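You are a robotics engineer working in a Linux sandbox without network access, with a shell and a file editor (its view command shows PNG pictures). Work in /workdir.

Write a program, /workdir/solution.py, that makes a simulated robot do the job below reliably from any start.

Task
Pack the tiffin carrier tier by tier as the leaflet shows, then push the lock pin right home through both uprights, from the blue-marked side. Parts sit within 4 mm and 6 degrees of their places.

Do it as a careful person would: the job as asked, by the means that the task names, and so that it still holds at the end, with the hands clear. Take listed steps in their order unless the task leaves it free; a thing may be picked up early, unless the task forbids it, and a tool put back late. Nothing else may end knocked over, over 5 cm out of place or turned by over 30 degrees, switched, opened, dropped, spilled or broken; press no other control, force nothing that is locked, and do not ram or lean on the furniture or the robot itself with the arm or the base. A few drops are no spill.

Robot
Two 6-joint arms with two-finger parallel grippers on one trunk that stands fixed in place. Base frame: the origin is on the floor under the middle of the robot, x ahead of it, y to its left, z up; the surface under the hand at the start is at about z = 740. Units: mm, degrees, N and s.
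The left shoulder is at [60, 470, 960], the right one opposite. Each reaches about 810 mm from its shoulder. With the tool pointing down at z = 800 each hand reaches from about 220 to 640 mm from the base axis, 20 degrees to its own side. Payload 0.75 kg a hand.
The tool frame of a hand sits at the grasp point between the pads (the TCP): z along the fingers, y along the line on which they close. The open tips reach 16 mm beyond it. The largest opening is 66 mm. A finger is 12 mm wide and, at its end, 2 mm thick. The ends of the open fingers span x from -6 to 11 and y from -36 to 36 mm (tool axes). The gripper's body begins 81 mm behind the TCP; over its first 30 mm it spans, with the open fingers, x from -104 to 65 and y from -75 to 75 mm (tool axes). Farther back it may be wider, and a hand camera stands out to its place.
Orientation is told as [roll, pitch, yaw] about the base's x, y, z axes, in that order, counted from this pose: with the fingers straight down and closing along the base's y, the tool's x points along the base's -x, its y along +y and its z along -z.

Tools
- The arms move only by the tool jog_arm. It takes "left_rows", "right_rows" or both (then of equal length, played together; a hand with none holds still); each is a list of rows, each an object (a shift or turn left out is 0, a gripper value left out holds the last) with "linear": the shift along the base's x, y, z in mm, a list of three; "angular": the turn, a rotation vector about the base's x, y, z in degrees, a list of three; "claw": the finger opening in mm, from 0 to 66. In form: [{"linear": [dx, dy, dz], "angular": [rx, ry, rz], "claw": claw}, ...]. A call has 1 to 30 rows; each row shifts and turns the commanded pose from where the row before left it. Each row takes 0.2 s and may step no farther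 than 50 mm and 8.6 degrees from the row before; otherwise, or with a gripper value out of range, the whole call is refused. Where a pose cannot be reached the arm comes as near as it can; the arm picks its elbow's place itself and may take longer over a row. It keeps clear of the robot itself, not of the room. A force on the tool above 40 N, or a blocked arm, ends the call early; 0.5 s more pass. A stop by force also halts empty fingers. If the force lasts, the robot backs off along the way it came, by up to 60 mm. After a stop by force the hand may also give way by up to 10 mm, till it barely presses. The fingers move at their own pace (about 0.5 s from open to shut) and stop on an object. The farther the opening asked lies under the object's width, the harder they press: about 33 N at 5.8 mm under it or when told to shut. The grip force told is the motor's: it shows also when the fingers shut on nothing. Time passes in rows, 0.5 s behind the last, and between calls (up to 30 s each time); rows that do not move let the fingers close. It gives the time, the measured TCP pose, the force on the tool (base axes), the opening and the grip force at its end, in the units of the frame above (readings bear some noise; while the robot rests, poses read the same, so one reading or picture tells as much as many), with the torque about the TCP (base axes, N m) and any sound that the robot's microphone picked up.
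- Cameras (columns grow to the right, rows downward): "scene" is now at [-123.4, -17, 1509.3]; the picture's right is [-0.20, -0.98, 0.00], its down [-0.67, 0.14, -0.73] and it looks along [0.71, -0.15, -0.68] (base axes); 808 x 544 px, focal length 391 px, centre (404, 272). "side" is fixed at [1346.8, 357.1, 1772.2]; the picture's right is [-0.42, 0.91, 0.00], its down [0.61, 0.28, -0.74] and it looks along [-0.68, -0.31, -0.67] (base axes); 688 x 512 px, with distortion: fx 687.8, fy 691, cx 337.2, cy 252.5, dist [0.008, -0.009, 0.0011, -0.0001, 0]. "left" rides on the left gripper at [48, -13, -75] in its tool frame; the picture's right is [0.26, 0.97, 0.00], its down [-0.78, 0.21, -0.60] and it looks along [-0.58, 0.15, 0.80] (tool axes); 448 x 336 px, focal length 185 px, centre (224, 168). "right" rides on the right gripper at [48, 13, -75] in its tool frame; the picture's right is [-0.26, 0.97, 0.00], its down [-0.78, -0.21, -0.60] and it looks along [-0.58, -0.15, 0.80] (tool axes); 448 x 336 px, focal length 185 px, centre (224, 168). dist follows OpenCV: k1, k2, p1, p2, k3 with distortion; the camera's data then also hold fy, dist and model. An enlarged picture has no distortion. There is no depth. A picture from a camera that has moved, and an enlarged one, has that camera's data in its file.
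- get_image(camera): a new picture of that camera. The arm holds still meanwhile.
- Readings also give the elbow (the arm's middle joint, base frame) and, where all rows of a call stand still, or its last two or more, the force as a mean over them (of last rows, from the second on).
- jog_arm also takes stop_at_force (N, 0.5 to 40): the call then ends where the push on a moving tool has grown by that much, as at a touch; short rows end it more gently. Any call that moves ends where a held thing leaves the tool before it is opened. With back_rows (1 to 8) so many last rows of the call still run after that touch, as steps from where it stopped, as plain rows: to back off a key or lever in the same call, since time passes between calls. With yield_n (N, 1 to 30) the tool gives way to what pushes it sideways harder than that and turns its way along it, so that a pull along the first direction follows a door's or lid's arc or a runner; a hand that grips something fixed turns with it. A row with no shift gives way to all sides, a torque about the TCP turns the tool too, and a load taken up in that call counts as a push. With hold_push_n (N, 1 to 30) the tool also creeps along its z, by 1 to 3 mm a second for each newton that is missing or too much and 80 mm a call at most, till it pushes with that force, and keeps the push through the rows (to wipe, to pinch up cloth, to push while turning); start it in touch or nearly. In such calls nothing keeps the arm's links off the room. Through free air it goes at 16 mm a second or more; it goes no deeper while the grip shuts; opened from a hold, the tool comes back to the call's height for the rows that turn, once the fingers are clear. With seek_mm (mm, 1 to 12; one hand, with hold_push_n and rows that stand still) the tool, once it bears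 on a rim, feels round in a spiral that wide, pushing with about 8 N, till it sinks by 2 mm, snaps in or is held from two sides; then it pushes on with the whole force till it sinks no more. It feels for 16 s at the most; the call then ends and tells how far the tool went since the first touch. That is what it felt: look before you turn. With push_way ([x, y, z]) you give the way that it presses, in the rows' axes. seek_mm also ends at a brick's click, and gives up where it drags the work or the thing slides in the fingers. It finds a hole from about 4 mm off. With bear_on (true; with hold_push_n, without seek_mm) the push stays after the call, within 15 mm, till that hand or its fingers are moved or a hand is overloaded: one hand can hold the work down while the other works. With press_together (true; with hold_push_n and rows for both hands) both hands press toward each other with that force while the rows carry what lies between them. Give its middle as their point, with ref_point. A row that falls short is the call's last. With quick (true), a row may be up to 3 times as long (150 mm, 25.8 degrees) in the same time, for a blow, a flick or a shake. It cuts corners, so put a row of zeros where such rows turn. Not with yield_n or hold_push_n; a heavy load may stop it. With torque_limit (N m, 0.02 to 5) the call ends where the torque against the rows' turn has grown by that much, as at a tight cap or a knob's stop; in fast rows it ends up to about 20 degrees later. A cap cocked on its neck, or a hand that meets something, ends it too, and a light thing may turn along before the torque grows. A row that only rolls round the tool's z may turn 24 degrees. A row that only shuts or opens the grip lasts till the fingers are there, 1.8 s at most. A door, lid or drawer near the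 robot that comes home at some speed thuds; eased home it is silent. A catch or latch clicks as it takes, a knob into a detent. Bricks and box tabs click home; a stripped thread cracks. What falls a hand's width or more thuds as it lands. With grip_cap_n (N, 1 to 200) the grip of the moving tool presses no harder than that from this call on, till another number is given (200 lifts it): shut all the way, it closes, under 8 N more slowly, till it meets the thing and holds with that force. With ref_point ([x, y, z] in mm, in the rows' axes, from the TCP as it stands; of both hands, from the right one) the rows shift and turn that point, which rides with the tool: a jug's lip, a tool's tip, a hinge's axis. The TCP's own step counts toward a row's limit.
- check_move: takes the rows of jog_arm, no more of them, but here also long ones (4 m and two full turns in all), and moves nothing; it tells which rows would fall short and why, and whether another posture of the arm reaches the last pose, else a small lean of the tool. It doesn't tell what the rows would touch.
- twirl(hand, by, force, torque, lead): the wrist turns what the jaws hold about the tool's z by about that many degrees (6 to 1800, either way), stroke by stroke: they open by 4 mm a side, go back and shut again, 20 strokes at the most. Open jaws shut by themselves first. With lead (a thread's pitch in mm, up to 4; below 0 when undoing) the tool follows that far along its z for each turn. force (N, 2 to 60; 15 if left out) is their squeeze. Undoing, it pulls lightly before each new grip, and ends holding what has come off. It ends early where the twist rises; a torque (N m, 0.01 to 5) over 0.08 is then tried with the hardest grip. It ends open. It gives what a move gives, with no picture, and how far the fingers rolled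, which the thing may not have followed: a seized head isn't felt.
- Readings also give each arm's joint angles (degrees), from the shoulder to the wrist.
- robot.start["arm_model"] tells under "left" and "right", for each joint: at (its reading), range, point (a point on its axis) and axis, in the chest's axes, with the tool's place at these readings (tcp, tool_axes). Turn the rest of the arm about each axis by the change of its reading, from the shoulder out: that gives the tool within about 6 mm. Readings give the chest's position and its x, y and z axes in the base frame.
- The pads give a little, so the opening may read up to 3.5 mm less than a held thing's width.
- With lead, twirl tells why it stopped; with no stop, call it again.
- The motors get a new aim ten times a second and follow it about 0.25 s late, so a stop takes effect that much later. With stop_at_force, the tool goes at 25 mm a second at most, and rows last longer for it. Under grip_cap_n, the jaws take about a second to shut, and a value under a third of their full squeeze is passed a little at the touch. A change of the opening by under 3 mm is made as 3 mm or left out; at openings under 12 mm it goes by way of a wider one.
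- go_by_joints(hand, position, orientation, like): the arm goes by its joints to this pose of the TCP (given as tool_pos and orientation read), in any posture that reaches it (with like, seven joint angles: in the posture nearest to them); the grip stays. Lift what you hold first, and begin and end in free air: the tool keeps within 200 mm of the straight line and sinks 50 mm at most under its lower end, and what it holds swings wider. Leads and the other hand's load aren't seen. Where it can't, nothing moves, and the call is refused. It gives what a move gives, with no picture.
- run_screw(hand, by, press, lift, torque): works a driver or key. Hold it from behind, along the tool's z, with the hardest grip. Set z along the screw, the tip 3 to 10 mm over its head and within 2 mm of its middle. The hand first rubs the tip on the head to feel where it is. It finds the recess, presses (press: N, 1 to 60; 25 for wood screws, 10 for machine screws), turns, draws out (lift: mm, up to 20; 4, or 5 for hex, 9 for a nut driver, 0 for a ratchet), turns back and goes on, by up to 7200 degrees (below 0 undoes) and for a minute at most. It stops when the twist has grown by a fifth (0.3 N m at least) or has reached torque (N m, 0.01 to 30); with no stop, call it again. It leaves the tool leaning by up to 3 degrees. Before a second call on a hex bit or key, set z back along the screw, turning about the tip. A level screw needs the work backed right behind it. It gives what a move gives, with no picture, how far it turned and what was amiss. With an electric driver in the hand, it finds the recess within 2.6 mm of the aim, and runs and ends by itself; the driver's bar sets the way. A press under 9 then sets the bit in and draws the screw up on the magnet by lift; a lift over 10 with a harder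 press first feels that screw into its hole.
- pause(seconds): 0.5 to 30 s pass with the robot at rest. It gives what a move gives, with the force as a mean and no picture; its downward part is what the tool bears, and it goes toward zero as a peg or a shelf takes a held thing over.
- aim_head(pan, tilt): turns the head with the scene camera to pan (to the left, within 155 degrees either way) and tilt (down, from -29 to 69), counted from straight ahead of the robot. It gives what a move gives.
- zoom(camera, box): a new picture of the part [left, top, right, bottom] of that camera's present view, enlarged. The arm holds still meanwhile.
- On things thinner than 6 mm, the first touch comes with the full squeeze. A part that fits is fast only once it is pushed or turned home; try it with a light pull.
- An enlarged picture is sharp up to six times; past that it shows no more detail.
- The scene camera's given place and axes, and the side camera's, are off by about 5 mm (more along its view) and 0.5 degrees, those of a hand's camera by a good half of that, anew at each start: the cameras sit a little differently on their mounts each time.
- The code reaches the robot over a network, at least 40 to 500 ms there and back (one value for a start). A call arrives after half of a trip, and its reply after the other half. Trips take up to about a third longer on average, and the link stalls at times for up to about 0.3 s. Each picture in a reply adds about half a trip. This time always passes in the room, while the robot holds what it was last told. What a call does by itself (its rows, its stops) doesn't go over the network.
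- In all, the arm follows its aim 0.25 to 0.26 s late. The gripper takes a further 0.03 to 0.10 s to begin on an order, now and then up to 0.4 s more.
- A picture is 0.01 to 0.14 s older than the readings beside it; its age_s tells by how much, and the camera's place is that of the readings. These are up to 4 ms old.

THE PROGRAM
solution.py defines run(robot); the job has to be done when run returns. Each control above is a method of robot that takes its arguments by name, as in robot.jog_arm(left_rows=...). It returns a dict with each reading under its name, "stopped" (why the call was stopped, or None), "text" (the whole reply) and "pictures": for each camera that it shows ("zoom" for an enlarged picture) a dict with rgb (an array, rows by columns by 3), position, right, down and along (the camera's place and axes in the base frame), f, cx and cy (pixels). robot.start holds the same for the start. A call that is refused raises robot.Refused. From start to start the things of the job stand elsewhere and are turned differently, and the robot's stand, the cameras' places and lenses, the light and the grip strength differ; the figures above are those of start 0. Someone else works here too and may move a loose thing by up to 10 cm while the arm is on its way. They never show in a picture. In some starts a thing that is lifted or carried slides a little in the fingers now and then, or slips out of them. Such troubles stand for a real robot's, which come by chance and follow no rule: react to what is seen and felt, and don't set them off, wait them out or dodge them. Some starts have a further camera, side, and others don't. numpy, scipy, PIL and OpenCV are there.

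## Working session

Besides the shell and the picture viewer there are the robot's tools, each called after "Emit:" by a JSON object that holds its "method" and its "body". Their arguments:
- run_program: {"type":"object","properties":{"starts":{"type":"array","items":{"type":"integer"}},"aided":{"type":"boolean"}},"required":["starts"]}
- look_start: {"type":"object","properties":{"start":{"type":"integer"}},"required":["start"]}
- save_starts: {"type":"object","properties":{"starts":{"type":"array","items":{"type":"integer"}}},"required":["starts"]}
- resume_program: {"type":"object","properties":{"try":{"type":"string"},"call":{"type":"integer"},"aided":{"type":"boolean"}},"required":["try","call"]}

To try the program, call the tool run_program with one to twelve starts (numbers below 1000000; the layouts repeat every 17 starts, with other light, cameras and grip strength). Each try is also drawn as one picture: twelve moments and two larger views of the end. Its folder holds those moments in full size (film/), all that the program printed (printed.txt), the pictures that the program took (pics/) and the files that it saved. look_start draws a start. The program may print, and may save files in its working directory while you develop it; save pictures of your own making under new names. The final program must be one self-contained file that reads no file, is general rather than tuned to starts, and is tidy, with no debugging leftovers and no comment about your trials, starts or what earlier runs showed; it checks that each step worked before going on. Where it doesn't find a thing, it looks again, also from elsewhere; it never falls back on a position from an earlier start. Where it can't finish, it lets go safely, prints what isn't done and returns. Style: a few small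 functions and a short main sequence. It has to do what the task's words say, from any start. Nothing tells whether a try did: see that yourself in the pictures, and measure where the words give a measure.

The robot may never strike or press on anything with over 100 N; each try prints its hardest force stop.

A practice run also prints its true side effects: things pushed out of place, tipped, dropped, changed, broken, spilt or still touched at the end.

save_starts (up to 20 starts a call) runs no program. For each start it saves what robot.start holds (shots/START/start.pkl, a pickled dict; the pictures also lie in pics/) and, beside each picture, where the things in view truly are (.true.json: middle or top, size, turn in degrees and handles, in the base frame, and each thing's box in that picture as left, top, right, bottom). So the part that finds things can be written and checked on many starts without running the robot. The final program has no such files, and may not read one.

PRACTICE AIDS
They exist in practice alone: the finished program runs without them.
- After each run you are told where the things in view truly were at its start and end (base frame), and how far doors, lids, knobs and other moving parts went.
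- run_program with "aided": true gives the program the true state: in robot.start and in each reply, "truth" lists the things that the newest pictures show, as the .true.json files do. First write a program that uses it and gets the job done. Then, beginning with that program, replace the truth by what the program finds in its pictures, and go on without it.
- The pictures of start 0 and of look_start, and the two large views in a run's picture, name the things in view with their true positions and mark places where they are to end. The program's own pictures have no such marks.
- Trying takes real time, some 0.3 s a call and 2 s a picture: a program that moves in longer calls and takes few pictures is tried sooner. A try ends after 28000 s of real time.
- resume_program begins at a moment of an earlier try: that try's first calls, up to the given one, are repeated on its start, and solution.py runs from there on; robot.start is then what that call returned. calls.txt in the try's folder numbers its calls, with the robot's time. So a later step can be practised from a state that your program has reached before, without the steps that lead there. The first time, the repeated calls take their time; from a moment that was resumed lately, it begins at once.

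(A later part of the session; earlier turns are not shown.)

Emit:
{"method": "run_program", "body": {"starts": [152,153,160,119,88,74,148,149,133,163,164,165], "aided": true}}

```text
start 152: the program ran to its end; ended at 1260 s after 700 calls; force stops 0; side effects: none; picture: runs/046_start152/film.png
truly, at the start (base frame, mm): tiffin frame middle [475.0, -98.0, 829.0], turned 83.0 degrees; green tier middle [373.0, 143.0, 773.0], turned 41.0 degrees; rice box middle [559.0, -283.0, 766.0], turned -47.0 degrees; rice box middle [494.0, -418.0, 766.0], turned -161.0 degrees; yellow tier middle [382.0, 289.0, 773.0], turned -49.0 degrees; chutney pot middle [350.0, -21.0, 757.0], turned 34.0 degrees; chutney pot middle [366.0, -315.0, 766.0], turned -155.0 degrees; chutney pot middle [389.0, -413.0, 766.0], turned 12.0 degrees; chutney pot middle [720.0, -376.0, 757.0], turned 79.0 degrees; red tier middle [528.0, 279.0, 773.0], turned 41.0 degrees; curry box middle [454.0, -301.0, 766.0], turned -90.0 degrees; curry box middle [609.0, -576.0, 757.0], turned -156.0 degrees; tiffin lid middle [519.0, 133.0, 762.0], turned -94.0 degrees; lock pin middle [313.0, -372.0, 761.0], turned 90.0 degrees; tier board middle [450.0, 211.0, 744.0], turned -94.0 degrees; pot board middle [425.0, -370.0, 750.0], turned -90.0 degrees
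truly, at the end (base frame, mm): tiffin frame middle [308.0, -67.0, 829.0], turned -90.0 degrees; green tier middle [308.0, -67.0, 768.0], turned -89.0 degrees; rice box middle [278.0, -67.0, 767.0], turned 91.0 degrees; rice box middle [337.0, -66.0, 767.0], turned -89.0 degrees; yellow tier middle [308.0, -67.0, 811.0], turned -90.0 degrees; chutney pot middle [285.0, -90.0, 810.0], turned -53.0 degrees; chutney pot middle [285.0, -43.0, 810.0], turned -52.0 degrees; chutney pot middle [331.0, -43.0, 810.0], turned 87.0 degrees; chutney pot middle [332.0, -91.0, 810.0], turned 34.0 degrees; red tier middle [309.0, -67.0, 854.0], turned -90.0 degrees; curry box middle [338.0, -67.0, 853.0], turned -90.0 degrees; curry box middle [279.0, -67.0, 853.0], turned 89.0 degrees; tiffin lid middle [308.0, -67.0, 886.0], turned -109.0 degrees; lock pin middle [309.0, -72.0, 903.0], turned -121.0 degrees
261 Looking again: the right arm was stopped: stopped in row 7 (right hand): the held thing left the tool; the commanded pose is now the measured one
700 The carrier is packed and locked.

start 153: the program ran to its end; ended at 1455 s after 708 calls; force stops 0; side effects: none; picture: runs/046_start153/film.png
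truly, at the start (base frame, mm): tiffin frame middle [528.0, -103.0, 829.0], turned -121.0 degrees; green tier middle [397.0, 118.0, 773.0], turned 47.0 degrees; rice box middle [398.0, -572.0, 757.0], turned -169.0 degrees; rice box middle [584.0, -439.0, 766.0], turned -90.0 degrees; yellow tier middle [392.0, 264.0, 773.0], turned -43.0 degrees; chutney pot middle [352.0, -58.0, 757.0], turned 2.0 degrees; chutney pot middle [429.0, -345.0, 766.0], turned 83.0 degrees; chutney pot middle [427.0, -406.0, 766.0], turned -90.0 degrees; chutney pot middle [354.0, -163.0, 757.0], turned -118.0 degrees; red tier middle [538.0, 269.0, 773.0], turned 47.0 degrees; curry box middle [548.0, -328.0, 766.0], turned 169.0 degrees; curry box middle [504.0, -439.0, 766.0], turned -90.0 degrees; tiffin lid middle [609.0, 77.0, 762.0], turned -172.0 degrees; lock pin middle [363.0, -372.0, 761.0], turned 93.0 degrees; tier board middle [468.0, 194.0, 744.0], turned -88.0 degrees; pot board middle [475.0, -370.0, 750.0], turned -90.0 degrees
truly, at the end (base frame, mm): tiffin frame middle [358.0, -43.0, 829.0], turned -105.0 degrees; green tier middle [359.0, -43.0, 768.0], turned 75.0 degrees; rice box middle [387.0, -50.0, 767.0], turned -105.0 degrees; rice box middle [330.0, -36.0, 767.0], turned 75.0 degrees; yellow tier middle [358.0, -42.0, 811.0], turned -105.0 degrees; chutney pot middle [329.0, -59.0, 810.0], turned -133.0 degrees; chutney pot middle [388.0, -25.0, 810.0], turned 120.0 degrees; chutney pot middle [375.0, -72.0, 810.0], turned -179.0 degrees; chutney pot middle [341.0, -13.0, 810.0], turned -57.0 degrees; red tier middle [359.0, -42.0, 854.0], turned 75.0 degrees; curry box middle [332.0, -35.0, 853.0], turned 75.0 degrees; curry box middle [388.0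, -48.0, 853.0], turned -105.0 degrees; tiffin lid middle [360.0, -42.0, 886.0], turned 174.0 degrees; lock pin middle [358.0, -48.0, 903.0], turned -133.0 degrees
357 Looking again: the chutney pot is not seated
708 The carrier is packed and locked.

start 160: the program ran to its end; ended at 1253 s after 664 calls; force stops 0; side effects: none; picture: runs/046_start160/film.png
truly, at the start (base frame, mm): tiffin frame middle [547.0, -54.0, 829.0], turned 81.0 degrees; green tier middle [402.0, 187.0, 773.0], turned 45.0 degrees; rice box middle [632.0, -288.0, 764.0], turned -4.0 degrees; rice box middle [597.0, -379.0, 766.0], turned -25.0 degrees; yellow tier middle [402.0, 333.0, 773.0], turned -45.0 degrees; chutney pot middle [602.0, -176.0, 764.0], turned -120.0 degrees; chutney pot middle [427.0, -284.0, 766.0], turned -90.0 degrees; chutney pot middle [471.0, -351.0, 766.0], turned -155.0 degrees; chutney pot middle [377.0, -503.0, 757.0], turned 81.0 degrees; red tier middle [548.0, 333.0, 773.0], turned 45.0 degrees; curry box middle [504.0, -251.0, 766.0], turned -90.0 degrees; curry box middle [493.0, -502.0, 762.0], turned -87.0 degrees; tiffin lid middle [548.0, 187.0, 762.0], turned -90.0 degrees; lock pin middle [363.0, -322.0, 761.0], turned 87.0 degrees; tier board middle [475.0, 260.0, 744.0], turned -90.0 degrees; pot board middle [475.0, -320.0, 750.0], turned -90.0 degrees
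truly, at the end (base frame, mm): tiffin frame middle [353.0, -77.0, 829.0], turned -121.0 degrees; green tier middle [353.0, -77.0, 768.0], turned -121.0 degrees; rice box middle [327.0, -62.0, 767.0], turned 59.0 degrees; rice box middle [377.0, -92.0, 767.0], turned -121.0 degrees; yellow tier middle [353.0, -77.0, 811.0], turned -121.0 degrees; chutney pot middle [319.0, -86.0, 810.0], turned 47.0 degrees; chutney pot middle [385.0, -70.0, 810.0], turned -91.0 degrees; chutney pot middle [345.0, -44.0, 810.0], turned -95.0 degrees; chutney pot middle [361.0, -111.0, 810.0], turned -58.0 degrees; red tier middle [353.0, -78.0, 854.0], turned -121.0 degrees; curry box middle [328.0, -62.0, 853.0], turned 59.0 degrees; curry box middle [379.0, -93.0, 853.0], turned -122.0 degrees; tiffin lid middle [353.0, -77.0, 886.0], turned -121.0 degrees; lock pin middle [349.0, -81.0, 903.0], turned 149.0 degrees
664 The carrier is packed and locked.

start 119: the program ran to its end; ended at 1202 s after 697 calls; force stops 0; side effects: none; picture: runs/046_start119/film.png
truly, at the start (base frame, mm): tiffin frame middle [528.0, -103.0, 829.0], turned -121.0 degrees; green tier middle [397.0, 118.0, 773.0], turned 47.0 degrees; rice box middle [398.0, -572.0, 757.0], turned -169.0 degrees; rice box middle [584.0, -439.0, 766.0], turned -90.0 degrees; yellow tier middle [392.0, 264.0, 773.0], turned -43.0 degrees; chutney pot middle [352.0, -58.0, 757.0], turned 2.0 degrees; chutney pot middle [429.0, -345.0, 766.0], turned 83.0 degrees; chutney pot middle [427.0, -406.0, 766.0], turned -90.0 degrees; chutney pot middle [354.0, -163.0, 757.0], turned -118.0 degrees; red tier middle [538.0, 269.0, 773.0], turned 47.0 degrees; curry box middle [548.0, -328.0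, 766.0], turned 169.0 degrees; curry box middle [504.0, -439.0, 766.0], turned -90.0 degrees; tiffin lid middle [609.0, 77.0, 762.0], turned -172.0 degrees; lock pin middle [363.0, -372.0, 761.0], turned 93.0 degrees; tier board middle [468.0, 194.0, 744.0], turned -88.0 degrees; pot board middle [475.0, -370.0, 750.0], turned -90.0 degrees
truly, at the end (base frame, mm): tiffin frame middle [356.0, -43.0, 829.0], turned -105.0 degrees; green tier middle [355.0, -43.0, 768.0], turned 75.0 degrees; rice box middle [329.0, -35.0, 767.0], turned 74.0 degrees; rice box middle [384.0, -50.0, 767.0], turned -106.0 degrees; yellow tier middle [355.0, -43.0, 811.0], turned -105.0 degrees; chutney pot middle [326.0, -59.0, 810.0], turned 77.0 degrees; chutney pot middle [387.0, -27.0, 810.0], turned 114.0 degrees; chutney pot middle [373.0, -72.0, 810.0], turned -165.0 degrees; chutney pot middle [339.0, -13.0, 810.0], turned -58.0 degrees; red tier middle [355.0, -43.0, 854.0], turned 75.0 degrees; curry box middle [328.0, -36.0, 853.0], turned 75.0 degrees; curry box middle [385.0, -50.0, 853.0], turned -105.0 degrees; tiffin lid middle [356.0, -43.0, 886.0], turned 174.0 degrees; lock pin middle [355.0, -48.0, 903.0], turned -137.0 degrees
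225 Looking again: the rice box is not under the hand
455 Looking again: the chutney pot is not seated
697 The carrier is packed and locked.

start 88: the program ran to its end; ended at 1247 s after 743 calls; force stops 0; side effects: none; picture: runs/046_start88/film.png
truly, at the start (base frame, mm): tiffin frame middle [490.0, -77.0, 829.0], turned 11.0 degrees; green tier middle [452.0, 177.0, 773.0], turned 47.0 degrees; rice box middle [634.0, -54.0, 757.0], turned 85.0 degrees; rice box middle [655.0, -413.0, 762.0], turned -174.0 degrees; yellow tier middle [446.0, 323.0, 773.0], turned -43.0 degrees; chutney pot middle [631.0, -324.0, 762.0], turned -22.0 degrees; chutney pot middle [427.0, -284.0, 766.0], turned -90.0 degrees; chutney pot middle [440.0, -344.0, 766.0], turned -2.0 degrees; chutney pot middle [665.0, -219.0, 757.0], turned 62.0 degrees; red tier middle [592.0, 329.0, 773.0], turned 47.0 degrees; curry box middle [504.0, -251.0, 766.0], turned -90.0 degrees; curry box middle [464.0, -516.0, 757.0], turned -28.0 degrees; tiffin lid middle [598.0, 182.0, 762.0], turned -88.0 degrees; lock pin middle [363.0, -322.0, 761.0], turned 91.0 degrees; pot board middle [475.0, -320.0, 750.0], turned -90.0 degrees; tier board middle [522.0, 253.0, 744.0], turned -88.0 degrees
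truly, at the end (base frame, mm): tiffin frame middle [354.0, -51.0, 829.0], turned -89.0 degrees; green tier middle [354.0, -50.0, 768.0], turned 91.0 degrees; rice box middle [325.0, -51.0, 767.0], turned 91.0 degrees; rice box middle [383.0, -51.0, 767.0], turned -89.0 degrees; yellow tier middle [354.0, -51.0, 811.0], turned -89.0 degrees; chutney pot middle [331.0, -76.0, 810.0], turned -155.0 degrees; chutney pot middle [329.0, -28.0, 810.0], turned -15.0 degrees; chutney pot middle [378.0, -26.0, 810.0], turned 30.0 degrees; chutney pot middle [379.0, -75.0, 810.0], turned -12.0 degrees; red tier middle [354.0, -51.0, 854.0], turned -89.0 degrees; curry box middle [383.0, -51.0, 853.0], turned -89.0 degrees; curry box middle [324.0, -52.0, 853.0], turned 92.0 degrees; tiffin lid middle [353.0, -51.0, 886.0], turned -132.0 degrees; lock pin middle [354.0, -57.0, 903.0], turned -53.0 degrees
383 Looking again: the right arm was stopped: stopped in row 8 (right hand): the held thing left the tool; the commanded pose is now the measured one
743 The carrier is packed and locked.

start 74: the program ran to its end; ended at 1274 s after 730 calls; force stops 0; side effects: none; picture: runs/046_start74/film.png
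truly, at the start (base frame, mm): tiffin frame middle [512.0, 30.0, 829.0], turned 62.0 degrees; green tier middle [347.0, 286.0, 773.0], turned 42.0 degrees; rice box middle [534.0, -151.0, 766.0], turned -90.0 degrees; rice box middle [636.0, -326.0, 757.0], turned 0.0 degrees; yellow tier middle [355.0, 431.0, 773.0], turned -48.0 degrees; chutney pot middle [346.0, -71.0, 762.0], turned 166.0 degrees; chutney pot middle [377.0, -184.0, 766.0], turned -90.0 degrees; chutney pot middle [377.0, -256.0, 766.0], turned -90.0 degrees; chutney pot middle [403.0, -426.0, 757.0], turned 97.0 degrees; red tier middle [501.0, 423.0, 773.0], turned 42.0 degrees; curry box middle [454.0, -151.0, 766.0], turned -90.0 degrees; curry box middle [508.0, -393.0, 763.0], turned 84.0 degrees; tiffin lid middle [542.0, 215.0, 762.0], turned -107.0 degrees; lock pin middle [313.0, -222.0, 761.0], turned 93.0 degrees; pot board middle [425.0, -220.0, 750.0], turned -90.0 degrees; tier board middle [424.0, 354.0, 744.0], turned -93.0 degrees
truly, at the end (base frame, mm): tiffin frame middle [299.0, 46.0, 829.0], turned -90.0 degrees; green tier middle [300.0, 46.0, 768.0], turned -89.0 degrees; rice box middle [270.0, 46.0, 767.0], turned 89.0 degrees; rice box middle [329.0, 46.0, 767.0], turned -90.0 degrees; yellow tier middle [300.0, 46.0, 811.0], turned -90.0 degrees; chutney pot middle [276.0, 22.0, 810.0], turned 154.0 degrees; chutney pot middle [276.0, 70.0, 810.0], turned -15.0 degrees; chutney pot middle [323.0, 71.0, 810.0], turned -47.0 degrees; chutney pot middle [323.0, 23.0, 810.0], turned -8.0 degrees; red tier middle [299.0, 45.0, 854.0], turned -90.0 degrees; curry box middle [328.0, 45.0, 853.0], turned -90.0 degrees; curry box middle [271.0, 45.0, 853.0], turned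 90.0 degrees; tiffin lid middle [299.0, 45.0, 886.0], turned -122.0 degrees; lock pin middle [300.0, 40.0, 903.0], turned -124.0 degrees
380 Looking again: the chutney pot is not under the hand
730 The carrier is packed and locked.

start 148: the program ran to its end; ended at 1340 s after 794 calls; force stops 0; side effects: none; picture: runs/046_start148/film.png
truly, at the start (base frame, mm): tiffin frame middle [552.0, 115.0, 829.0], turned 178.0 degrees; green tier middle [388.0, 299.0, 773.0], turned -100.0 degrees; rice box middle [417.0, -23.0, 765.0], turned 93.0 degrees; rice box middle [637.0, -304.0, 763.0], turned -22.0 degrees; yellow tier middle [397.0, 548.0, 773.0], turned -86.0 degrees; chutney pot middle [419.0, 120.0, 757.0], turned -89.0 degrees; chutney pot middle [427.0, -134.0, 766.0], turned -90.0 degrees; chutney pot middle [427.0, -206.0, 766.0], turned -90.0 degrees; chutney pot middle [453.0, -389.0, 757.0], turned 29.0 degrees; red tier middle [589.0, 478.0, 773.0], turned 41.0 degrees; curry box middle [504.0, -101.0, 766.0], turned -90.0 degrees; curry box middle [504.0, -239.0, 766.0], turned -90.0 degrees; tiffin lid middle [578.0, 332.0, 762.0], turned -94.0 degrees; lock pin middle [363.0, -172.0, 761.0], turned 95.0 degrees; pot board middle [475.0, -170.0, 750.0], turned -90.0 degrees; tier board middle [511.0, 411.0, 744.0], turned -94.0 degrees
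truly, at the end (base frame, mm): tiffin frame middle [348.0, 39.0, 829.0], turned -105.0 degrees; green tier middle [348.0, 40.0, 768.0], turned -105.0 degrees; rice box middle [320.0, 47.0, 767.0], turned 75.0 degrees; rice box middle [377.0, 32.0, 767.0], turned -105.0 degrees; yellow tier middle [348.0, 39.0, 811.0], turned 75.0 degrees; chutney pot middle [365.0, 9.0, 810.0], turned -56.0 degrees; chutney pot middle [330.0, 69.0, 810.0], turned 1.0 degrees; chutney pot middle [377.0, 56.0, 810.0], turned -119.0 degrees; chutney pot middle [318.0, 22.0, 810.0], turned 135.0 degrees; red tier middle [349.0, 39.0, 854.0], turned -105.0 degrees; curry box middle [320.0, 48.0, 853.0], turned 75.0 degrees; curry box middle [377.0, 33.0, 853.0], turned -105.0 degrees; tiffin lid middle [348.0, 40.0, 886.0], turned -154.0 degrees; lock pin middle [347.0, 34.0, 903.0], turned 166.0 degrees
146 Looking again: the left arm was stopped: stopped in row 6 (left hand): the held thing left the tool; the commanded pose is now the measured one
517 Looking again: there is no way to pack the chutney pot
794 The carrier is packed and locked.

start 149: the program ran to its end; ended at 1104 s after 615 calls; force stops 0; side effects: none; picture: runs/046_start149/film.png
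truly, at the start (base frame, mm): tiffin frame middle [461.0, 28.0, 829.0], turned -63.0 degrees; green tier middle [352.0, 237.0, 773.0], turned 45.0 degrees; rice box middle [566.0, -240.0, 766.0], turned -160.0 degrees; rice box middle [589.0, -360.0, 764.0], turned 175.0 degrees; yellow tier middle [352.0, 383.0, 773.0], turned -45.0 degrees; chutney pot middle [245.0, -249.0, 757.0], turned -11.0 degrees; chutney pot middle [377.0, -234.0, 766.0], turned -90.0 degrees; chutney pot middle [394.0, -312.0, 766.0], turned -180.0 degrees; chutney pot middle [332.0, -140.0, 766.0], turned -22.0 degrees; red tier middle [498.0, 383.0, 773.0], turned 45.0 degrees; curry box middle [454.0, -201.0, 766.0], turned -90.0 degrees; curry box middle [454.0, -339.0, 766.0], turned -90.0 degrees; tiffin lid middle [498.0, 237.0, 762.0], turned -90.0 degrees; lock pin middle [313.0, -272.0, 761.0], turned 92.0 degrees; pot board middle [425.0, -270.0, 750.0], turned -90.0 degrees; tier board middle [425.0, 310.0, 744.0], turned -90.0 degrees
truly, at the end (base frame, mm): tiffin frame middle [328.0, -22.0, 829.0], turned -109.0 degrees; green tier middle [328.0, -23.0, 768.0], turned -108.0 degrees; rice box middle [355.0, -32.0, 767.0], turned -108.0 degrees; rice box middle [301.0, -13.0, 767.0], turned 71.0 degrees; yellow tier middle [328.0, -22.0, 811.0], turned -109.0 degrees; chutney pot middle [343.0, -54.0, 810.0], turned 179.0 degrees; chutney pot middle [313.0, 9.0, 810.0], turned -19.0 degrees; chutney pot middle [359.0, -7.0, 810.0], turned -163.0 degrees; chutney pot middle [297.0, -37.0, 810.0], turned 139.0 degrees; red tier middle [329.0, -22.0, 854.0], turned -109.0 degrees; curry box middle [301.0, -13.0, 853.0], turned 71.0 degrees; curry box middle [357.0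, -31.0, 853.0], turned -109.0 degrees; tiffin lid middle [329.0, -22.0, 886.0], turned -138.0 degrees; lock pin middle [327.0, -28.0, 903.0], turned -138.0 degrees
615 The carrier is packed and locked.

start 133: the program ran to its end; ended at 1218 s after 740 calls; force stops 0; side effects: none; picture: runs/046_start133/film.png
truly, at the start (base frame, mm): tiffin frame middle [540.0, 52.0, 829.0], turned 91.0 degrees; green tier middle [399.0, 305.0, 773.0], turned 39.0 degrees; rice box middle [596.0, -146.0, 766.0], turned -90.0 degrees; rice box middle [597.0, -284.0, 766.0], turned -89.0 degrees; yellow tier middle [415.0, 450.0, 773.0], turned -51.0 degrees; chutney pot middle [328.0, 121.0, 757.0], turned -121.0 degrees; chutney pot middle [439.0, -180.0, 766.0], turned -89.0 degrees; chutney pot middle [439.0, -252.0, 766.0], turned -89.0 degrees; chutney pot middle [685.0, -284.0, 757.0], turned -174.0 degrees; red tier middle [560.0, 434.0, 773.0], turned 39.0 degrees; curry box middle [516.0, -147.0, 766.0], turned -89.0 degrees; curry box middle [392.0, -425.0, 757.0], turned -146.0 degrees; tiffin lid middle [544.0, 289.0, 762.0], turned -96.0 degrees; lock pin middle [375.0, -219.0, 761.0], turned 93.0 degrees; pot board middle [487.0, -216.0, 750.0], turned -89.0 degrees; tier board middle [479.0, 370.0, 744.0], turned -96.0 degrees
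truly, at the end (base frame, mm): tiffin frame middle [354.0, -6.0, 829.0], turned -120.0 degrees; green tier middle [354.0, -6.0, 768.0], turned -120.0 degrees; rice box middle [328.0, 9.0, 767.0], turned 60.0 degrees; rice box middle [379.0, -20.0, 767.0], turned -120.0 degrees; yellow tier middle [354.0, -5.0, 811.0], turned -120.0 degrees; chutney pot middle [364.0, -37.0, 810.0], turned -135.0 degrees; chutney pot middle [388.0, 4.0, 810.0], turned -106.0 degrees; chutney pot middle [345.0, 29.0, 810.0], turned -29.0 degrees; chutney pot middle [321.0, -13.0, 810.0], turned 22.0 degrees; red tier middle [353.0, -5.0, 854.0], turned -119.0 degrees; curry box middle [378.0, -19.0, 853.0], turned -119.0 degrees; curry box middle [329.0, 8.0, 853.0], turned 61.0 degrees; tiffin lid middle [354.0, -6.0, 886.0], turned -141.0 degrees; lock pin middle [351.0, -11.0, 903.0], turned -153.0 degrees
740 The carrier is packed and locked.

start 163: the program ran to its end; ended at 1396 s after 712 calls; force stops 0; side effects: none; picture: runs/046_start163/film.png
truly, at the start (base frame, mm): tiffin frame middle [560.0, -58.0, 829.0], turned 146.0 degrees; green tier middle [376.0, 165.0, 773.0], turned 169.0 degrees; rice box middle [370.0, -151.0, 757.0], turned 177.0 degrees; rice box middle [645.0, -438.0, 762.0], turned -51.0 degrees; yellow tier middle [349.0, 342.0, 773.0], turned 89.0 degrees; chutney pot middle [363.0, 8.0, 757.0], turned -20.0 degrees; chutney pot middle [417.0, -306.0, 766.0], turned 178.0 degrees; chutney pot middle [495.0, -369.0, 766.0], turned 1.0 degrees; chutney pot middle [344.0, -498.0, 757.0], turned 127.0 degrees; red tier middle [554.0, 330.0, 773.0], turned 40.0 degrees; curry box middle [504.0, -251.0, 766.0], turned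 -90.0 degrees; curry box middle [512.0, -494.0, 762.0], turned 96.0 degrees; tiffin lid middle [540.0, 185.0, 762.0], turned -95.0 degrees; lock pin middle [363.0, -322.0, 761.0], turned 91.0 degrees; pot board middle [475.0, -320.0, 750.0], turned -90.0 degrees; tier board middle [475.0, 265.0, 744.0], turned -95.0 degrees
truly, at the end (base frame, mm): tiffin frame middle [355.0, -25.0, 829.0], turned -120.0 degrees; green tier middle [355.0, -26.0, 768.0], turned 60.0 degrees; rice box middle [381.0, -40.0, 767.0], turned -120.0 degrees; rice box middle [331.0, -10.0, 767.0], turned 60.0 degrees; yellow tier middle [355.0, -26.0, 811.0], turned 60.0 degrees; chutney pot middle [347.0, 9.0, 810.0], turned -34.0 degrees; chutney pot middle [387.0, -17.0, 810.0], turned 180.0 degrees; chutney pot middle [322.0, -34.0, 810.0], turned -164.0 degrees; red tier middle [356.0, -25.0, 854.0], turned -119.0 degrees; curry box middle [331.0, -11.0, 853.0], turned 60.0 degrees; curry box middle [381.0, -39.0, 853.0], turned -119.0 degrees; tiffin lid middle [356.0, -26.0, 886.0], turned -125.0 degrees; lock pin middle [353.0, -31.0, 903.0], turned -30.0 degrees
249 Looking again: the rice box is not under the hand
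712 The carrier is packed and locked.

start 164: the program ran to its end; ended at 1082 s after 680 calls; force stops 0; side effects: none; picture: runs/046_start164/film.png
truly, at the start (base frame, mm): tiffin frame middle [435.0, 51.0, 829.0], turned 164.0 degrees; green tier middle [351.0, 246.0, 773.0], turned 42.0 degrees; rice box middle [534.0, -201.0, 766.0], turned -90.0 degrees; rice box middle [534.0, -339.0, 766.0], turned -90.0 degrees; yellow tier middle [360.0, 392.0, 773.0], turned -48.0 degrees; chutney pot middle [578.0, -57.0, 757.0], turned -75.0 degrees; chutney pot middle [377.0, -234.0, 766.0], turned -90.0 degrees; chutney pot middle [377.0, -306.0, 766.0], turned -90.0 degrees; chutney pot middle [686.0, -359.0, 757.0], turned -97.0 degrees; red tier middle [506.0, 383.0, 773.0], turned 42.0 degrees; curry box middle [454.0, -201.0, 766.0], turned -90.0 degrees; curry box middle [372.0, -468.0, 757.0], turned 173.0 degrees; tiffin lid middle [497.0, 237.0, 762.0], turned -93.0 degrees; lock pin middle [313.0, -272.0, 761.0], turned 93.0 degrees; pot board middle [425.0, -270.0, 750.0], turned -90.0 degrees; tier board middle [429.0, 315.0, 744.0], turned -93.0 degrees
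truly, at the end (base frame, mm): tiffin frame middle [335.0, -1.0, 829.0], turned -119.0 degrees; green tier middle [336.0, -1.0, 768.0], turned -119.0 degrees; rice box middle [361.0, -16.0, 767.0], turned -119.0 degrees; rice box middle [310.0, 14.0, 767.0], turned 60.0 degrees; yellow tier middle [336.0, -1.0, 811.0], turned -119.0 degrees; chutney pot middle [345.0, -33.0, 810.0], turned 166.0 degrees; chutney pot middle [369.0, 8.0, 810.0], turned -92.0 degrees; chutney pot middle [325.0, 32.0, 810.0], turned -45.0 degrees; chutney pot middle [302.0, -11.0, 810.0], turned 98.0 degrees; red tier middle [335.0, -2.0, 854.0], turned -119.0 degrees; curry box middle [310.0, 13.0, 853.0], turned 61.0 degrees; curry box middle [361.0, -14.0, 853.0], turned -119.0 degrees; tiffin lid middle [335.0, -1.0, 886.0], turned -108.0 degrees; lock pin middle [332.0, -6.0, 903.0], turned -150.0 degrees
680 The carrier is packed and locked.

start 165: the program ran to its end; ended at 1584 s after 923 calls; force stops 0; side effects: none; picture: runs/046_start165/film.png
truly, at the start (base frame, mm): tiffin frame middle [552.0, 115.0, 829.0], turned 178.0 degrees; green tier middle [388.0, 299.0, 773.0], turned -100.0 degrees; rice box middle [417.0, -23.0, 765.0], turned 93.0 degrees; rice box middle [637.0, -304.0, 763.0], turned -22.0 degrees; yellow tier middle [397.0, 548.0, 773.0], turned -86.0 degrees; chutney pot middle [419.0, 120.0, 757.0], turned -89.0 degrees; chutney pot middle [427.0, -134.0, 766.0], turned -90.0 degrees; chutney pot middle [427.0, -206.0, 766.0], turned -90.0 degrees; chutney pot middle [453.0, -389.0, 757.0], turned 29.0 degrees; red tier middle [589.0, 478.0, 773.0], turned 41.0 degrees; curry box middle [504.0, -101.0, 766.0],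 turned -90.0 degrees; curry box middle [504.0, -239.0, 766.0], turned -90.0 degrees; tiffin lid middle [578.0, 332.0, 762.0], turned -94.0 degrees; lock pin middle [363.0, -172.0, 761.0], turned 95.0 degrees; tier board middle [511.0, 411.0, 744.0], turned -94.0 degrees; pot board middle [475.0, -170.0, 750.0], turned -90.0 degrees
truly, at the end (base frame, mm): tiffin frame middle [349.0, 51.0, 829.0], turned -105.0 degrees; green tier middle [350.0, 50.0, 768.0], turned -105.0 degrees; rice box middle [321.0, 58.0, 767.0], turned 75.0 degrees; rice box middle [379.0, 43.0, 767.0], turned -105.0 degrees; yellow tier middle [350.0, 50.0, 811.0], turned 75.0 degrees; chutney pot middle [368.0, 21.0, 810.0], turned -28.0 degrees; chutney pot middle [379.0, 67.0, 810.0], turned -91.0 degrees; chutney pot middle [333.0, 80.0, 810.0], turned -40.0 degrees; chutney pot middle [319.0, 33.0, 810.0], turned 36.0 degrees; red tier middle [350.0, 51.0, 854.0], turned -105.0 degrees; curry box middle [321.0, 58.0, 853.0], turned 74.0 degrees; curry box middle [378.0, 44.0, 853.0], turned -105.0 degrees; tiffin lid middle [349.0, 50.0, 886.0], turned -154.0 degrees; lock pin middle [348.0, 45.0, 903.0], turned -127.0 degrees
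477 Looking again: the chutney pot is not under the hand
514 Looking again: there is no way to pack the chutney pot
524 Looking again: there is no way to pack the chutney pot
532 Looking again: there is no way to pack the chutney pot
540 Looking again: there is no way to pack the chutney pot
548 Looking again: there is no way to pack the chutney pot
556 Looking again: there is no way to pack the chutney pot
579 Looking again: the right arm was stopped: stopped in row 5 (right hand): the held thing left the tool; the commanded pose is now the measured one
589 Looking again: there is no way to pack the chutney pot
624 Looking again: there is no way to pack the chutney pot
923 The carrier is packed and locked.
```

```bash
cd /workdir; python3 dev/pin.py 046; python3 dev/drift.py 046 | sed -n '1,4p'; grep "SEATED chutney" runs/046_start163/log.txt | tail -1 | cut -c1-420; awk '$1>=455 && $1<=545' runs/046_start165/log.txt | grep -vE "tight| move " | cut -c1-200 | head -120
```

```text
12 mean -1.34 sd 0.40 tilts (array([90]), array([12]))
-1.1 046_start149 tilt 90 est 0.0 head d [1.1, 0.5] hand d [-0.1, -0.8] sc 0.81 0.77 miss 0.8 
-1.1 046_start148 tilt 90 est 0.2 head d [2.7, 0.5] hand d [-0.3, -0.8] sc 0.8 0.8 miss 1.3 
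-1.2 046_start163 tilt 90 est 0.1 head d [0.1, 0.2] hand d [-0.5, -0.5] sc 0.85 0.83 miss 0.6 
-1.2 046_start160 tilt 90 est 0.1 head d [3.1, 0.3] hand d [-0.3, -0.4] sc 0.87 0.81 miss 0.8 
-1.3 046_start88 tilt 90 est 0.2 head d [-0.6, 0.3] hand d [-0.3, -0.3] sc 0.85 0.85 miss 1.0 
-1.3 046_start152 tilt 90 est 0.1 head d [0.8, 0.5] hand d [-0.3, -0.3] sc 0.92 0.87 miss 0.9 
-1.6 046_start119 tilt 90 est 0.1 head d [1.6, 0.5] hand d [-0.1, -0.8] sc 0.87 0.78 miss 0.4 
-1.8 046_start74 tilt 90 est 0.2 head d [0.9, 0.6] hand d [-0.2, -0.5] sc 0.86 0.86 miss 1.8 
-1.8 046_start164 tilt 90 est 0.4 head d [-1.4, -0.2] hand d [-0.5, -0.5] sc 0.66 0.78 miss 0.7 
-2.1 046_start133 tilt 90 est 0.1 head d [1.2, 0.1] hand d [-0.1, -0.4] sc 0.73 0.86 miss 0.4 
96
last 3.1 first 1.7 believed 1.2 drift 1.4 curry box 046_start153
last 2.6 first 2.6 believed 2.0 drift 0.0 chutney pot 046_start165
last 2.4 first 2.4 believed 0.9 drift 0.0 chutney pot 046_start133
521  999 SEATED chutney pot True [-0.7  0.8  0.3 -0.2 -0.  -0.2] TRUE [([355.0, -26.0, 829.0], -120.0, 0, [740.0, 919.0]), ([347.0, 8.0, 810.0], -34.0, 0, [793.0, 827.0]), ([386.0, -17.0, 810.0], 180.0, 0, [793.0, 827.0]), ([322.0, -34.0, 810.0], -164.0, 0, [793.0, 827.0]), ([365.0, -59.0, 810.0], -9.0, 0, [793.0, 827.0])]
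456  801    right/frame None sc 0.00 n 0 d [-0. -0.  0.  0.  0. -0.] err [-2.4  3.5  0.5] h0.4 l0.0/0
456  801    right/yellow tier True sc 0.78 n 134 d [ 0.  -0.3 -0.   0.  -0.   0.1] err [-2.8  3.7 -0. ] h0.4 l0.0/0
456  801    right/chutney pot True sc 0.88 n 109 d [-0.2 -0.7  0.5 -0.4 -0.1 -0. ] err [-2.3  4.3 -0.5] h0.0 l0.3/1
457  801    scene/frame True sc 0.79 n 203 d [-0.4  1.2 -1.9  0.1  0.   0. ] err [-2.4  3.5  0.5] h0.4 l0.0/0
457  801    scene/yellow tier True sc 0.87 n 226 d [-0.3  0.6 -1.1 -0.2 -0.  -0.1] err [-2.8  3.7 -0. ] h0.4 l0.0/0
457  801    scene/chutney pot True sc 0.80 n 93 d [ 0.1 -0.2 -0.   0.3  0.2  0. ] err [-2.1  4.1 -0.4] h0.0 l0.0/1
459  803    right/frame None sc 0.00 n 0 d [-0. -0.  0.  0. -0. -0.] err [-2.4  3.5  0.5] h0.4 l0.0/0
459  803    right/yellow tier True sc 0.78 n 135 d [-0.1  0.  -0.1 -0.  -0.   0. ] err [-2.7  3.7 -0. ] h0.4 l0.0/0
459  803    right/chutney pot True sc 0.88 n 109 d [-0.2 -0.6  0.5 -0.3 -0.1 -0. ] err [-2.6  4.1 -0.1] h0.0 l0.1/1
460  803    scene/frame True sc 0.79 n 202 d [-0.4  1.2 -1.9  0.2  0.  -0. ] err [-2.4  3.5  0.5] h0.4 l0.0/0
460  803    scene/yellow tier True sc 0.87 n 227 d [-0.3  0.6 -1.1 -0.2 -0.  -0. ] err [-2.8  3.7 -0. ] h0.4 l0.0/0
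460  803    scene/chutney pot True sc 0.81 n 91 d [ 0.6 -0.3 -1.   0.2  0.   0. ] err [-2.6  4.1 -0.1] h0.0 l0.1/1
462  807    right/frame None sc 0.00 n 0 d [-0. -0.  0. -0.  0. -0.] err [-2.4  3.5  0.5] h0.4 l0.0/0
462  807    right/yellow tier True sc 0.78 n 115 d [-0.1  0.3 -0.  -0.   0.2  0.1] err [-2.5  3.7 -0. ] h0.5 l0.0/0
462  807    right/chutney pot True sc 0.82 n 105 d [-0.  -0.4  0.3 -0.3 -0.1 -0. ] err [-1.6  3.3 -0.1] h0.0 l0.5/0
463  807    scene/frame True sc 0.78 n 190 d [-0.3  0.9 -1.8  0.2  0.  -0.2] err [-2.3  3.4  0.5] h0.4 l0.0/0
463  807    scene/yellow tier True sc 0.86 n 193 d [-0.2  0.4 -0.8 -0.2  0.  -0.1] err [-2.7  3.7 -0. ] h0.4 l0.0/0
463  807    scene/chutney pot True sc 0.74 n 55 d [ 0.2  0.2 -0.8  0.1 -0.1  0. ] err [-2.   3.5 -0.4] h0.0 l0.4/0
463  807 seated chutney pot True [-1.1  1.2  0.6 -0.5 -0.  -0.3] TRUE [([349.0, 51.0, 829.0], -105.0, 0, [740.0, 919.0]), ([368.0, 20.0, 810.0], -28.0, 0, [793.0, 827.0]), ([379.0, 67.0, 810.0], -91.0
463  807 LINE_UP chutney pot 2.5 1.0
465  809    right/frame None sc 0.00 n 0 d [ 0.  0. -0.  0. -0. -0.] err [-2.3  3.4  0.5] h0.4 l0.0/0
465  809    right/yellow tier True sc 0.76 n 118 d [ 0.1 -0.2 -0.2 -0.1  0.  -0.1] err [-2.8  3.7 -0. ] h0.3 l0.0/0
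465  809    right/chutney pot True sc 0.85 n 106 d [-0.  -0.2  0.4  0.1 -0.  -0. ] err [-2.9  4.2  0.4] h0.0 l0.2/1
466  809    scene/frame True sc 0.78 n 187 d [-0.4  1.1 -1.6  0.1  0.   0.1] err [-2.4  3.4  0.5] h0.3 l0.0/0
466  809    scene/yellow tier True sc 0.86 n 201 d [-0.3  0.6 -1.  -0.2  0.   0.1] err [-2.8  3.7 -0. ] h0.3 l0.0/0
466  809    scene/chutney pot True sc 0.83 n 62 d [ 0.3 -0.3 -0.2  0.2  0.1 -0. ] err [-2.8  4.1  0.6] h0.0 l0.1/1
466  809 LET_GO chutney pot
467  812  claw 33 32.5
469  815    right/frame None sc 0.00 n 0 d [-0. -0.  0.  0.  0. -0.] err [-2.3  3.5  0.5] h0.4 l0.0/0
469  815    right/yellow tier True sc 0.82 n 147 d [ 0.  -0.6 -0.1 -0.2 -0.1  0.2] err [-3.   3.8 -0. ] h0.4 l0.0/0
469  815    right/chutney pot True sc 0.85 n 131 d [-0.7 -0.5  1.  -0.5 -0.4  0. ] err [-3.2  3.6  0.2] h0.0 l0.5/0
470  815    scene/frame True sc 0.84 n 228 d [-0.4  1.5 -2.2  0.1 -0.   0. ] err [-2.4  3.5  0.5] h0.5 l0.0/0
470  815    scene/yellow tier True sc 0.87 n 251 d [-0.2  0.6 -0.9 -0.2  0.  -0.1] err [-2.8  3.7 -0. ] h0.4 l0.1/0
470  815    scene/chutney pot True sc 0.83 n 100 d [ 1.3 -1.1 -2.4  0.   0.4  0. ] err [-2.9  3.5  0.3] h0.0 l0.4/0
470  815 SEATED chutney pot True [ 0.3 -0.4  0.3 -0.4 -0.   0.5] TRUE [([349.0, 51.0, 829.0], -105.0, 0, [740.0, 919.0]), ([368.0, 20.0, 810.0], -28.0, 0, [793.0, 827.0]), ([379.0, 67.0, 810.0], -91.0
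470  815   choose chutney pot 24 None 
470  815   choose chutney pot 24 ('2.3', 'chutney pot', 'left', 'lean 12', 15, array([ 453.6, -383.9,  740.6]), array([317.6,  37. , 793. ]), '150', 'in') {'taking': False}
470  815   choose chutney pot 24 None {'taking': False}
470  815   choose chutney pot 683 ('19.9', 'chutney pot', 'right', 'lean 51', 15, array([ 453.6, -383.9,  740.6]), array([298., 198., 740.]), '-60', 'table 4.0') 
470  815 PLAN ('19.9', 'chutney pot', 'right', 'lean 51', 15, array([ 453.6, -383.9,  740.6]), array([298., 198., 740.]), '-60', 'table 4.0') cpu 4
470  815 PICK chutney pot
470  815 PARK
474  833  claw 31 32.5
475  833    right/chutney pot True sc 0.76 n 120 d [-0.8  1.  -0.5  0.1 -0.   0. ] err [0.5 5.1 0.7] h-0.0 l0.0/0
477  836    right/chutney pot False sc 0.24 0.24 0.06 n 117 d [ 19.8   8.9   6.5 -21.4  -0.1   0. ] err [-72.5  -2.9   0.7] h-0.0 l0.0/0
477  836 PRINT Looking again: the chutney pot is not under the hand
477  836 REGROUP
477  836 PARK
477  836 PARK
480  846    scene/frame True sc 0.79 n 263 d [-0.4  1.1 -1.7  0.1  0.  -0. ] err [-2.4  3.5  0.5] h0.4 l0.0/0
481  846    scene/red tier True sc 0.81 n 284 d [-0.3  0.1  0.2  0.1  0.   0. ] err [-4.7  6.1 -1.1] h0.1 l0.1/0
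482  846    scene/lid True sc 0.88 n 163 d [-0.7 -0.4  0.8  0.1 -0.1 -0. ] err [-2.1  7.3 -2.6] h0.0 l0.2/0
483  846    scene/curry box True sc 0.77 n 171 d [-0.3 -2.   2.5 -0.  -0.1  0.1] err [-1.3  5.1  0.6] h0.1 l0.1/0
484  846    scene/curry box True sc 0.66 n 172 d [-0.3 -1.   1.3  0.1 -0.2 -0.2] err [-0.2  5.2  0.6] h0.3 l0.1/0
485  846    scene/lock pin True sc 0.66 n 142 d [ 0.5  0.9  1.5 -0.   0.6 -0.3] err [ 2.2  2.8 -3.9] h-0.0 l0.0/90
487  846    find scene chutney pot [ 519.  -371.6  745. ] x1 True sc 0.80 0.79 0.79 n 138 d [ 19.    0.7  -1.1   8.  -23.5   0.1] err [-1.3  6.5  3.3] h-0.0 l0.0/0
487  846 SURVEY missing [] fences 1848
487  846   choose chutney pot 24 None 
487  846   choose chutney pot 24 ('2.3', 'chutney pot', 'left', 'lean 12', 15, array([ 524.7, -374.5,  743.3]), array([317.6,  37. , 793. ]), '-30', 'in') {'taking': False}
487  846   choose chutney pot 24 None {'taking': False}
487  846   choose chutney pot 682 ('15.6', 'chutney pot', 'right', 'lean 42', 15, array([ 524.7, -374.5,  743.3]), array([514.,  66., 740.]), '90', 'table 3.1') 
487  846 PLAN ('15.6', 'chutney pot', 'right', 'lean 42', 15, array([ 524.7, -374.5,  743.3]), array([514.,  66., 740.]), '90', 'table 3.1') cpu 4
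487  846 PICK chutney pot
487  846 PARK
490  865  claw 31 32.5
491  865    right/chutney pot True sc 0.72 n 130 d [ 2.8 -2.3 -3.   0.4  0.2 -0. ] err [1.1 5.  0.7] h-0.0 l0.2/0
494  870    right/chutney pot True sc 0.67 n 127 d [ 0.1 -0.1 -0.5  0.1  0.1  0. ] err [1.3 4.9 0.5] h-0.0 l0.3/0
496  873    right/chutney pot True sc 0.63 n 123 d [-0.  -0.   0.   0.  -0.1  0. ] err [1.2 4.8 0.5] h-0.0 l0.2/0
497  874  claw 0 13.6
499  877    right/chutney pot True sc 0.68 n 111 d [-0.1 -0.6  0.1  0.3  0.   0. ] err [1.2 4.7 0.4] h-0.0 l0.7/0
499  877   choose chutney pot 24 None 
499  877   choose chutney pot 24 ('2.3', 'chutney pot', 'left', 'lean 12', 15, array([ 527.1, -376.1,  765.4]), array([317.6,  37. , 793. ]), '-165', 'in') {'taking': False}
499  877   choose chutney pot 24 None {'taking': False}
499  877   choose chutney pot 682 None 
499  877 PLAN None cpu 3
499  877 UNLOAD chutney pot
499  877   choose chutney pot 695 ('1.8', 'chutney pot', 'right', 'lean 42', 15, array([ 527.1, -376.1,  765.4]), array([ 658., -114.,  740.]), '75', 'table 1.4') 
499  877 SET_DOWN chutney pot
502  890    right/chutney pot True sc 0.69 n 118 d [ 0.1  0.  -0.3  0.2  0.1 -0. ] err [-1.   5.7  0.7] h-0.0 l1.0/1
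503  890    scene/chutney pot True sc 0.89 n 47 d [-1.   4.4  2.7  0.1 -0.1  0. ] err [-1.8  5.4  0.1] h-0.0 l0.9/1
505  893    right/chutney pot True sc 0.69 n 118 d [ 0.2 -0.2 -0.1 -0.1  0.  -0. ] err [-1.8  6.4  0. ] h-0.0 l0.3/1
506  893    scene/chutney pot True sc 0.77 n 48 d [-0.7  2.1  2.3  0.1  0.1 -0. ] err [-1.9  6.1  0.4] h-0.0 l0.3/1
508  896    right/chutney pot True sc 0.65 n 118 d [ 0.3 -0.2 -0.2 -0.2 -0.1  0. ] err [-1.6  5.8 -0.3] h-0.0 l0.4/1
509  896    scene/chutney pot True sc 0.86 n 50 d [-1.2  5.3  4.6  0.2  0.2 -0. ] err [-2.2  5.4 -0.2] h-0.0 l0.2/1
510  899 LET_GO chutney pot
511  901  claw 33 32.5
513  904    right/chutney pot True sc 0.76 n 119 d [-0.2 -0.1 -0.3  0.7  0.3 -0. ] err [-1.6  5.8 -0.4] h-0.0 l0.2/0
514  904    scene/chutney pot True sc 0.75 n 136 d [ 0.8 -5.7 -4.3 -0.1 -0.1  0. ] err [-1.2  5.8  0.1] h-0.0 l0.2/0
514  904 PRINT Looking again: there is no way to pack the chutney pot
514  904 REGROUP
514  904 PARK
514  904 PARK
517  916    scene/frame True sc 0.79 n 263 d [-0.3  0.9 -1.5  0.1  0.  -0. ] err [-2.4  3.5  0.5] h0.4 l0.0/0
518  916    scene/red tier True sc 0.80 n 284 d [-0.3  0.1  0.2  0.1  0.   0. ] err [-4.8  6.1 -1. ] h0.1 l0.1/0
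519  916    scene/lid True sc 0.89 n 163 d [-0.7 -0.3  0.7  0.1 -0.1  0. ] err [-2.2  7.3 -2.5] h0.0 l0.2/0
520  916    scene/curry box True sc 0.76 n 171 d [-0.3 -2.   2.5  0.  -0.1  0.1] err [-1.4  5.1  0.7] h0.1 l0.1/0
521  916    scene/curry box True sc 0.67 n 172 d [-0.2 -0.9  1.1  0.1 -0.2 -0.2] err [-0.3  5.2  0.7] h0.3 l0.2/0
522  916    scene/chutney pot True sc 0.75 n 138 d [ 0.7 -7.7 -7.1 -0.1  0.3 -0. ] err [-1.   5.7  0. ] h-0.0 l0.1/0
523  916    scene/lock pin True sc 0.66 n 142 d [ 0.5  1.   1.5 -0.   0.5 -0.3] err [ 2.1  2.9 -3.7] h-0.0 l0.1/90
524  916 SURVEY missing [] fences 1857
524  916   choose chutney pot 24 None 
524  916   choose chutney pot 24 ('2.3', 'chutney pot', 'left', 'lean 12', 15, array([ 661. , -114.3,  740. ]), array([317.6,  37. , 793. ]), '-165', 'in') {'taking': False}
524  916   choose chutney pot 24 None {'taking': False}
524  916   choose chutney pot 676 None 
524  916 PLAN None cpu 2
524  916 PRINT Looking again: there is no way to pack the chutney pot
524  916 REGROUP
524  916 PARK
524  916 PARK
525  916    scene/frame True sc 0.79 n 263 d [-0.4  1.  -1.6  0.1  0.  -0. ] err [-2.4  3.5  0.5] h0.4 l0.0/0
526  916    scene/red tier True sc 0.81 n 284 d [-0.3  0.   0.2  0.   0.   0. ] err [-4.8  6.1 -1. ] h0.1 l0.1/0
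527  916    scene/lid True sc 0.88 n 163 d [-0.5 -0.3  0.5  0.1 -0.1  0. ] err [-2.2  7.2 -2.5] h0.0 l0.2/0
528  916    scene/curry box True sc 0.77 n 171 d [-0.3 -2.1  2.5 -0.  -0.1  0.1] err [-1.4  5.1  0.8] h0.2 l0.1/0
529  916    scene/curry box True sc 0.67 n 172 d [-0.2 -0.8  1.1  0.  -0.2 -0.2] err [-0.4  5.2  0.7] h0.3 l0.2/0
530  916    scene/lock pin True sc 0.66 n 142 d [ 0.4  0.8  1.3 -0.   0.5 -0.3] err [ 2.   2.9 -3.6] h-0.0 l0.1/90
532  916    find scene chutney pot [ 647.6 -112.6  745. ] x1 True sc 0.72 0.72 0.72 n 138 d [11.4 -1.8 -8.9  0.   0.1  0. ] err [-4.2  6.2  3.2] h-0.0 l0.0/0
532  916 SURVEY missing [] fences 1857
532  916   choose chutney pot 24 None 
532  916   choose chutney pot 24 ('2.3', 'chutney pot', 'left', 'lean 12', 15, array([ 657.8, -113.8,  743.2]), array([317.6,  37. , 793. ]), '-165', 'in') {'taking': False}
532  916   choose chutney pot 24 None {'taking': False}
```

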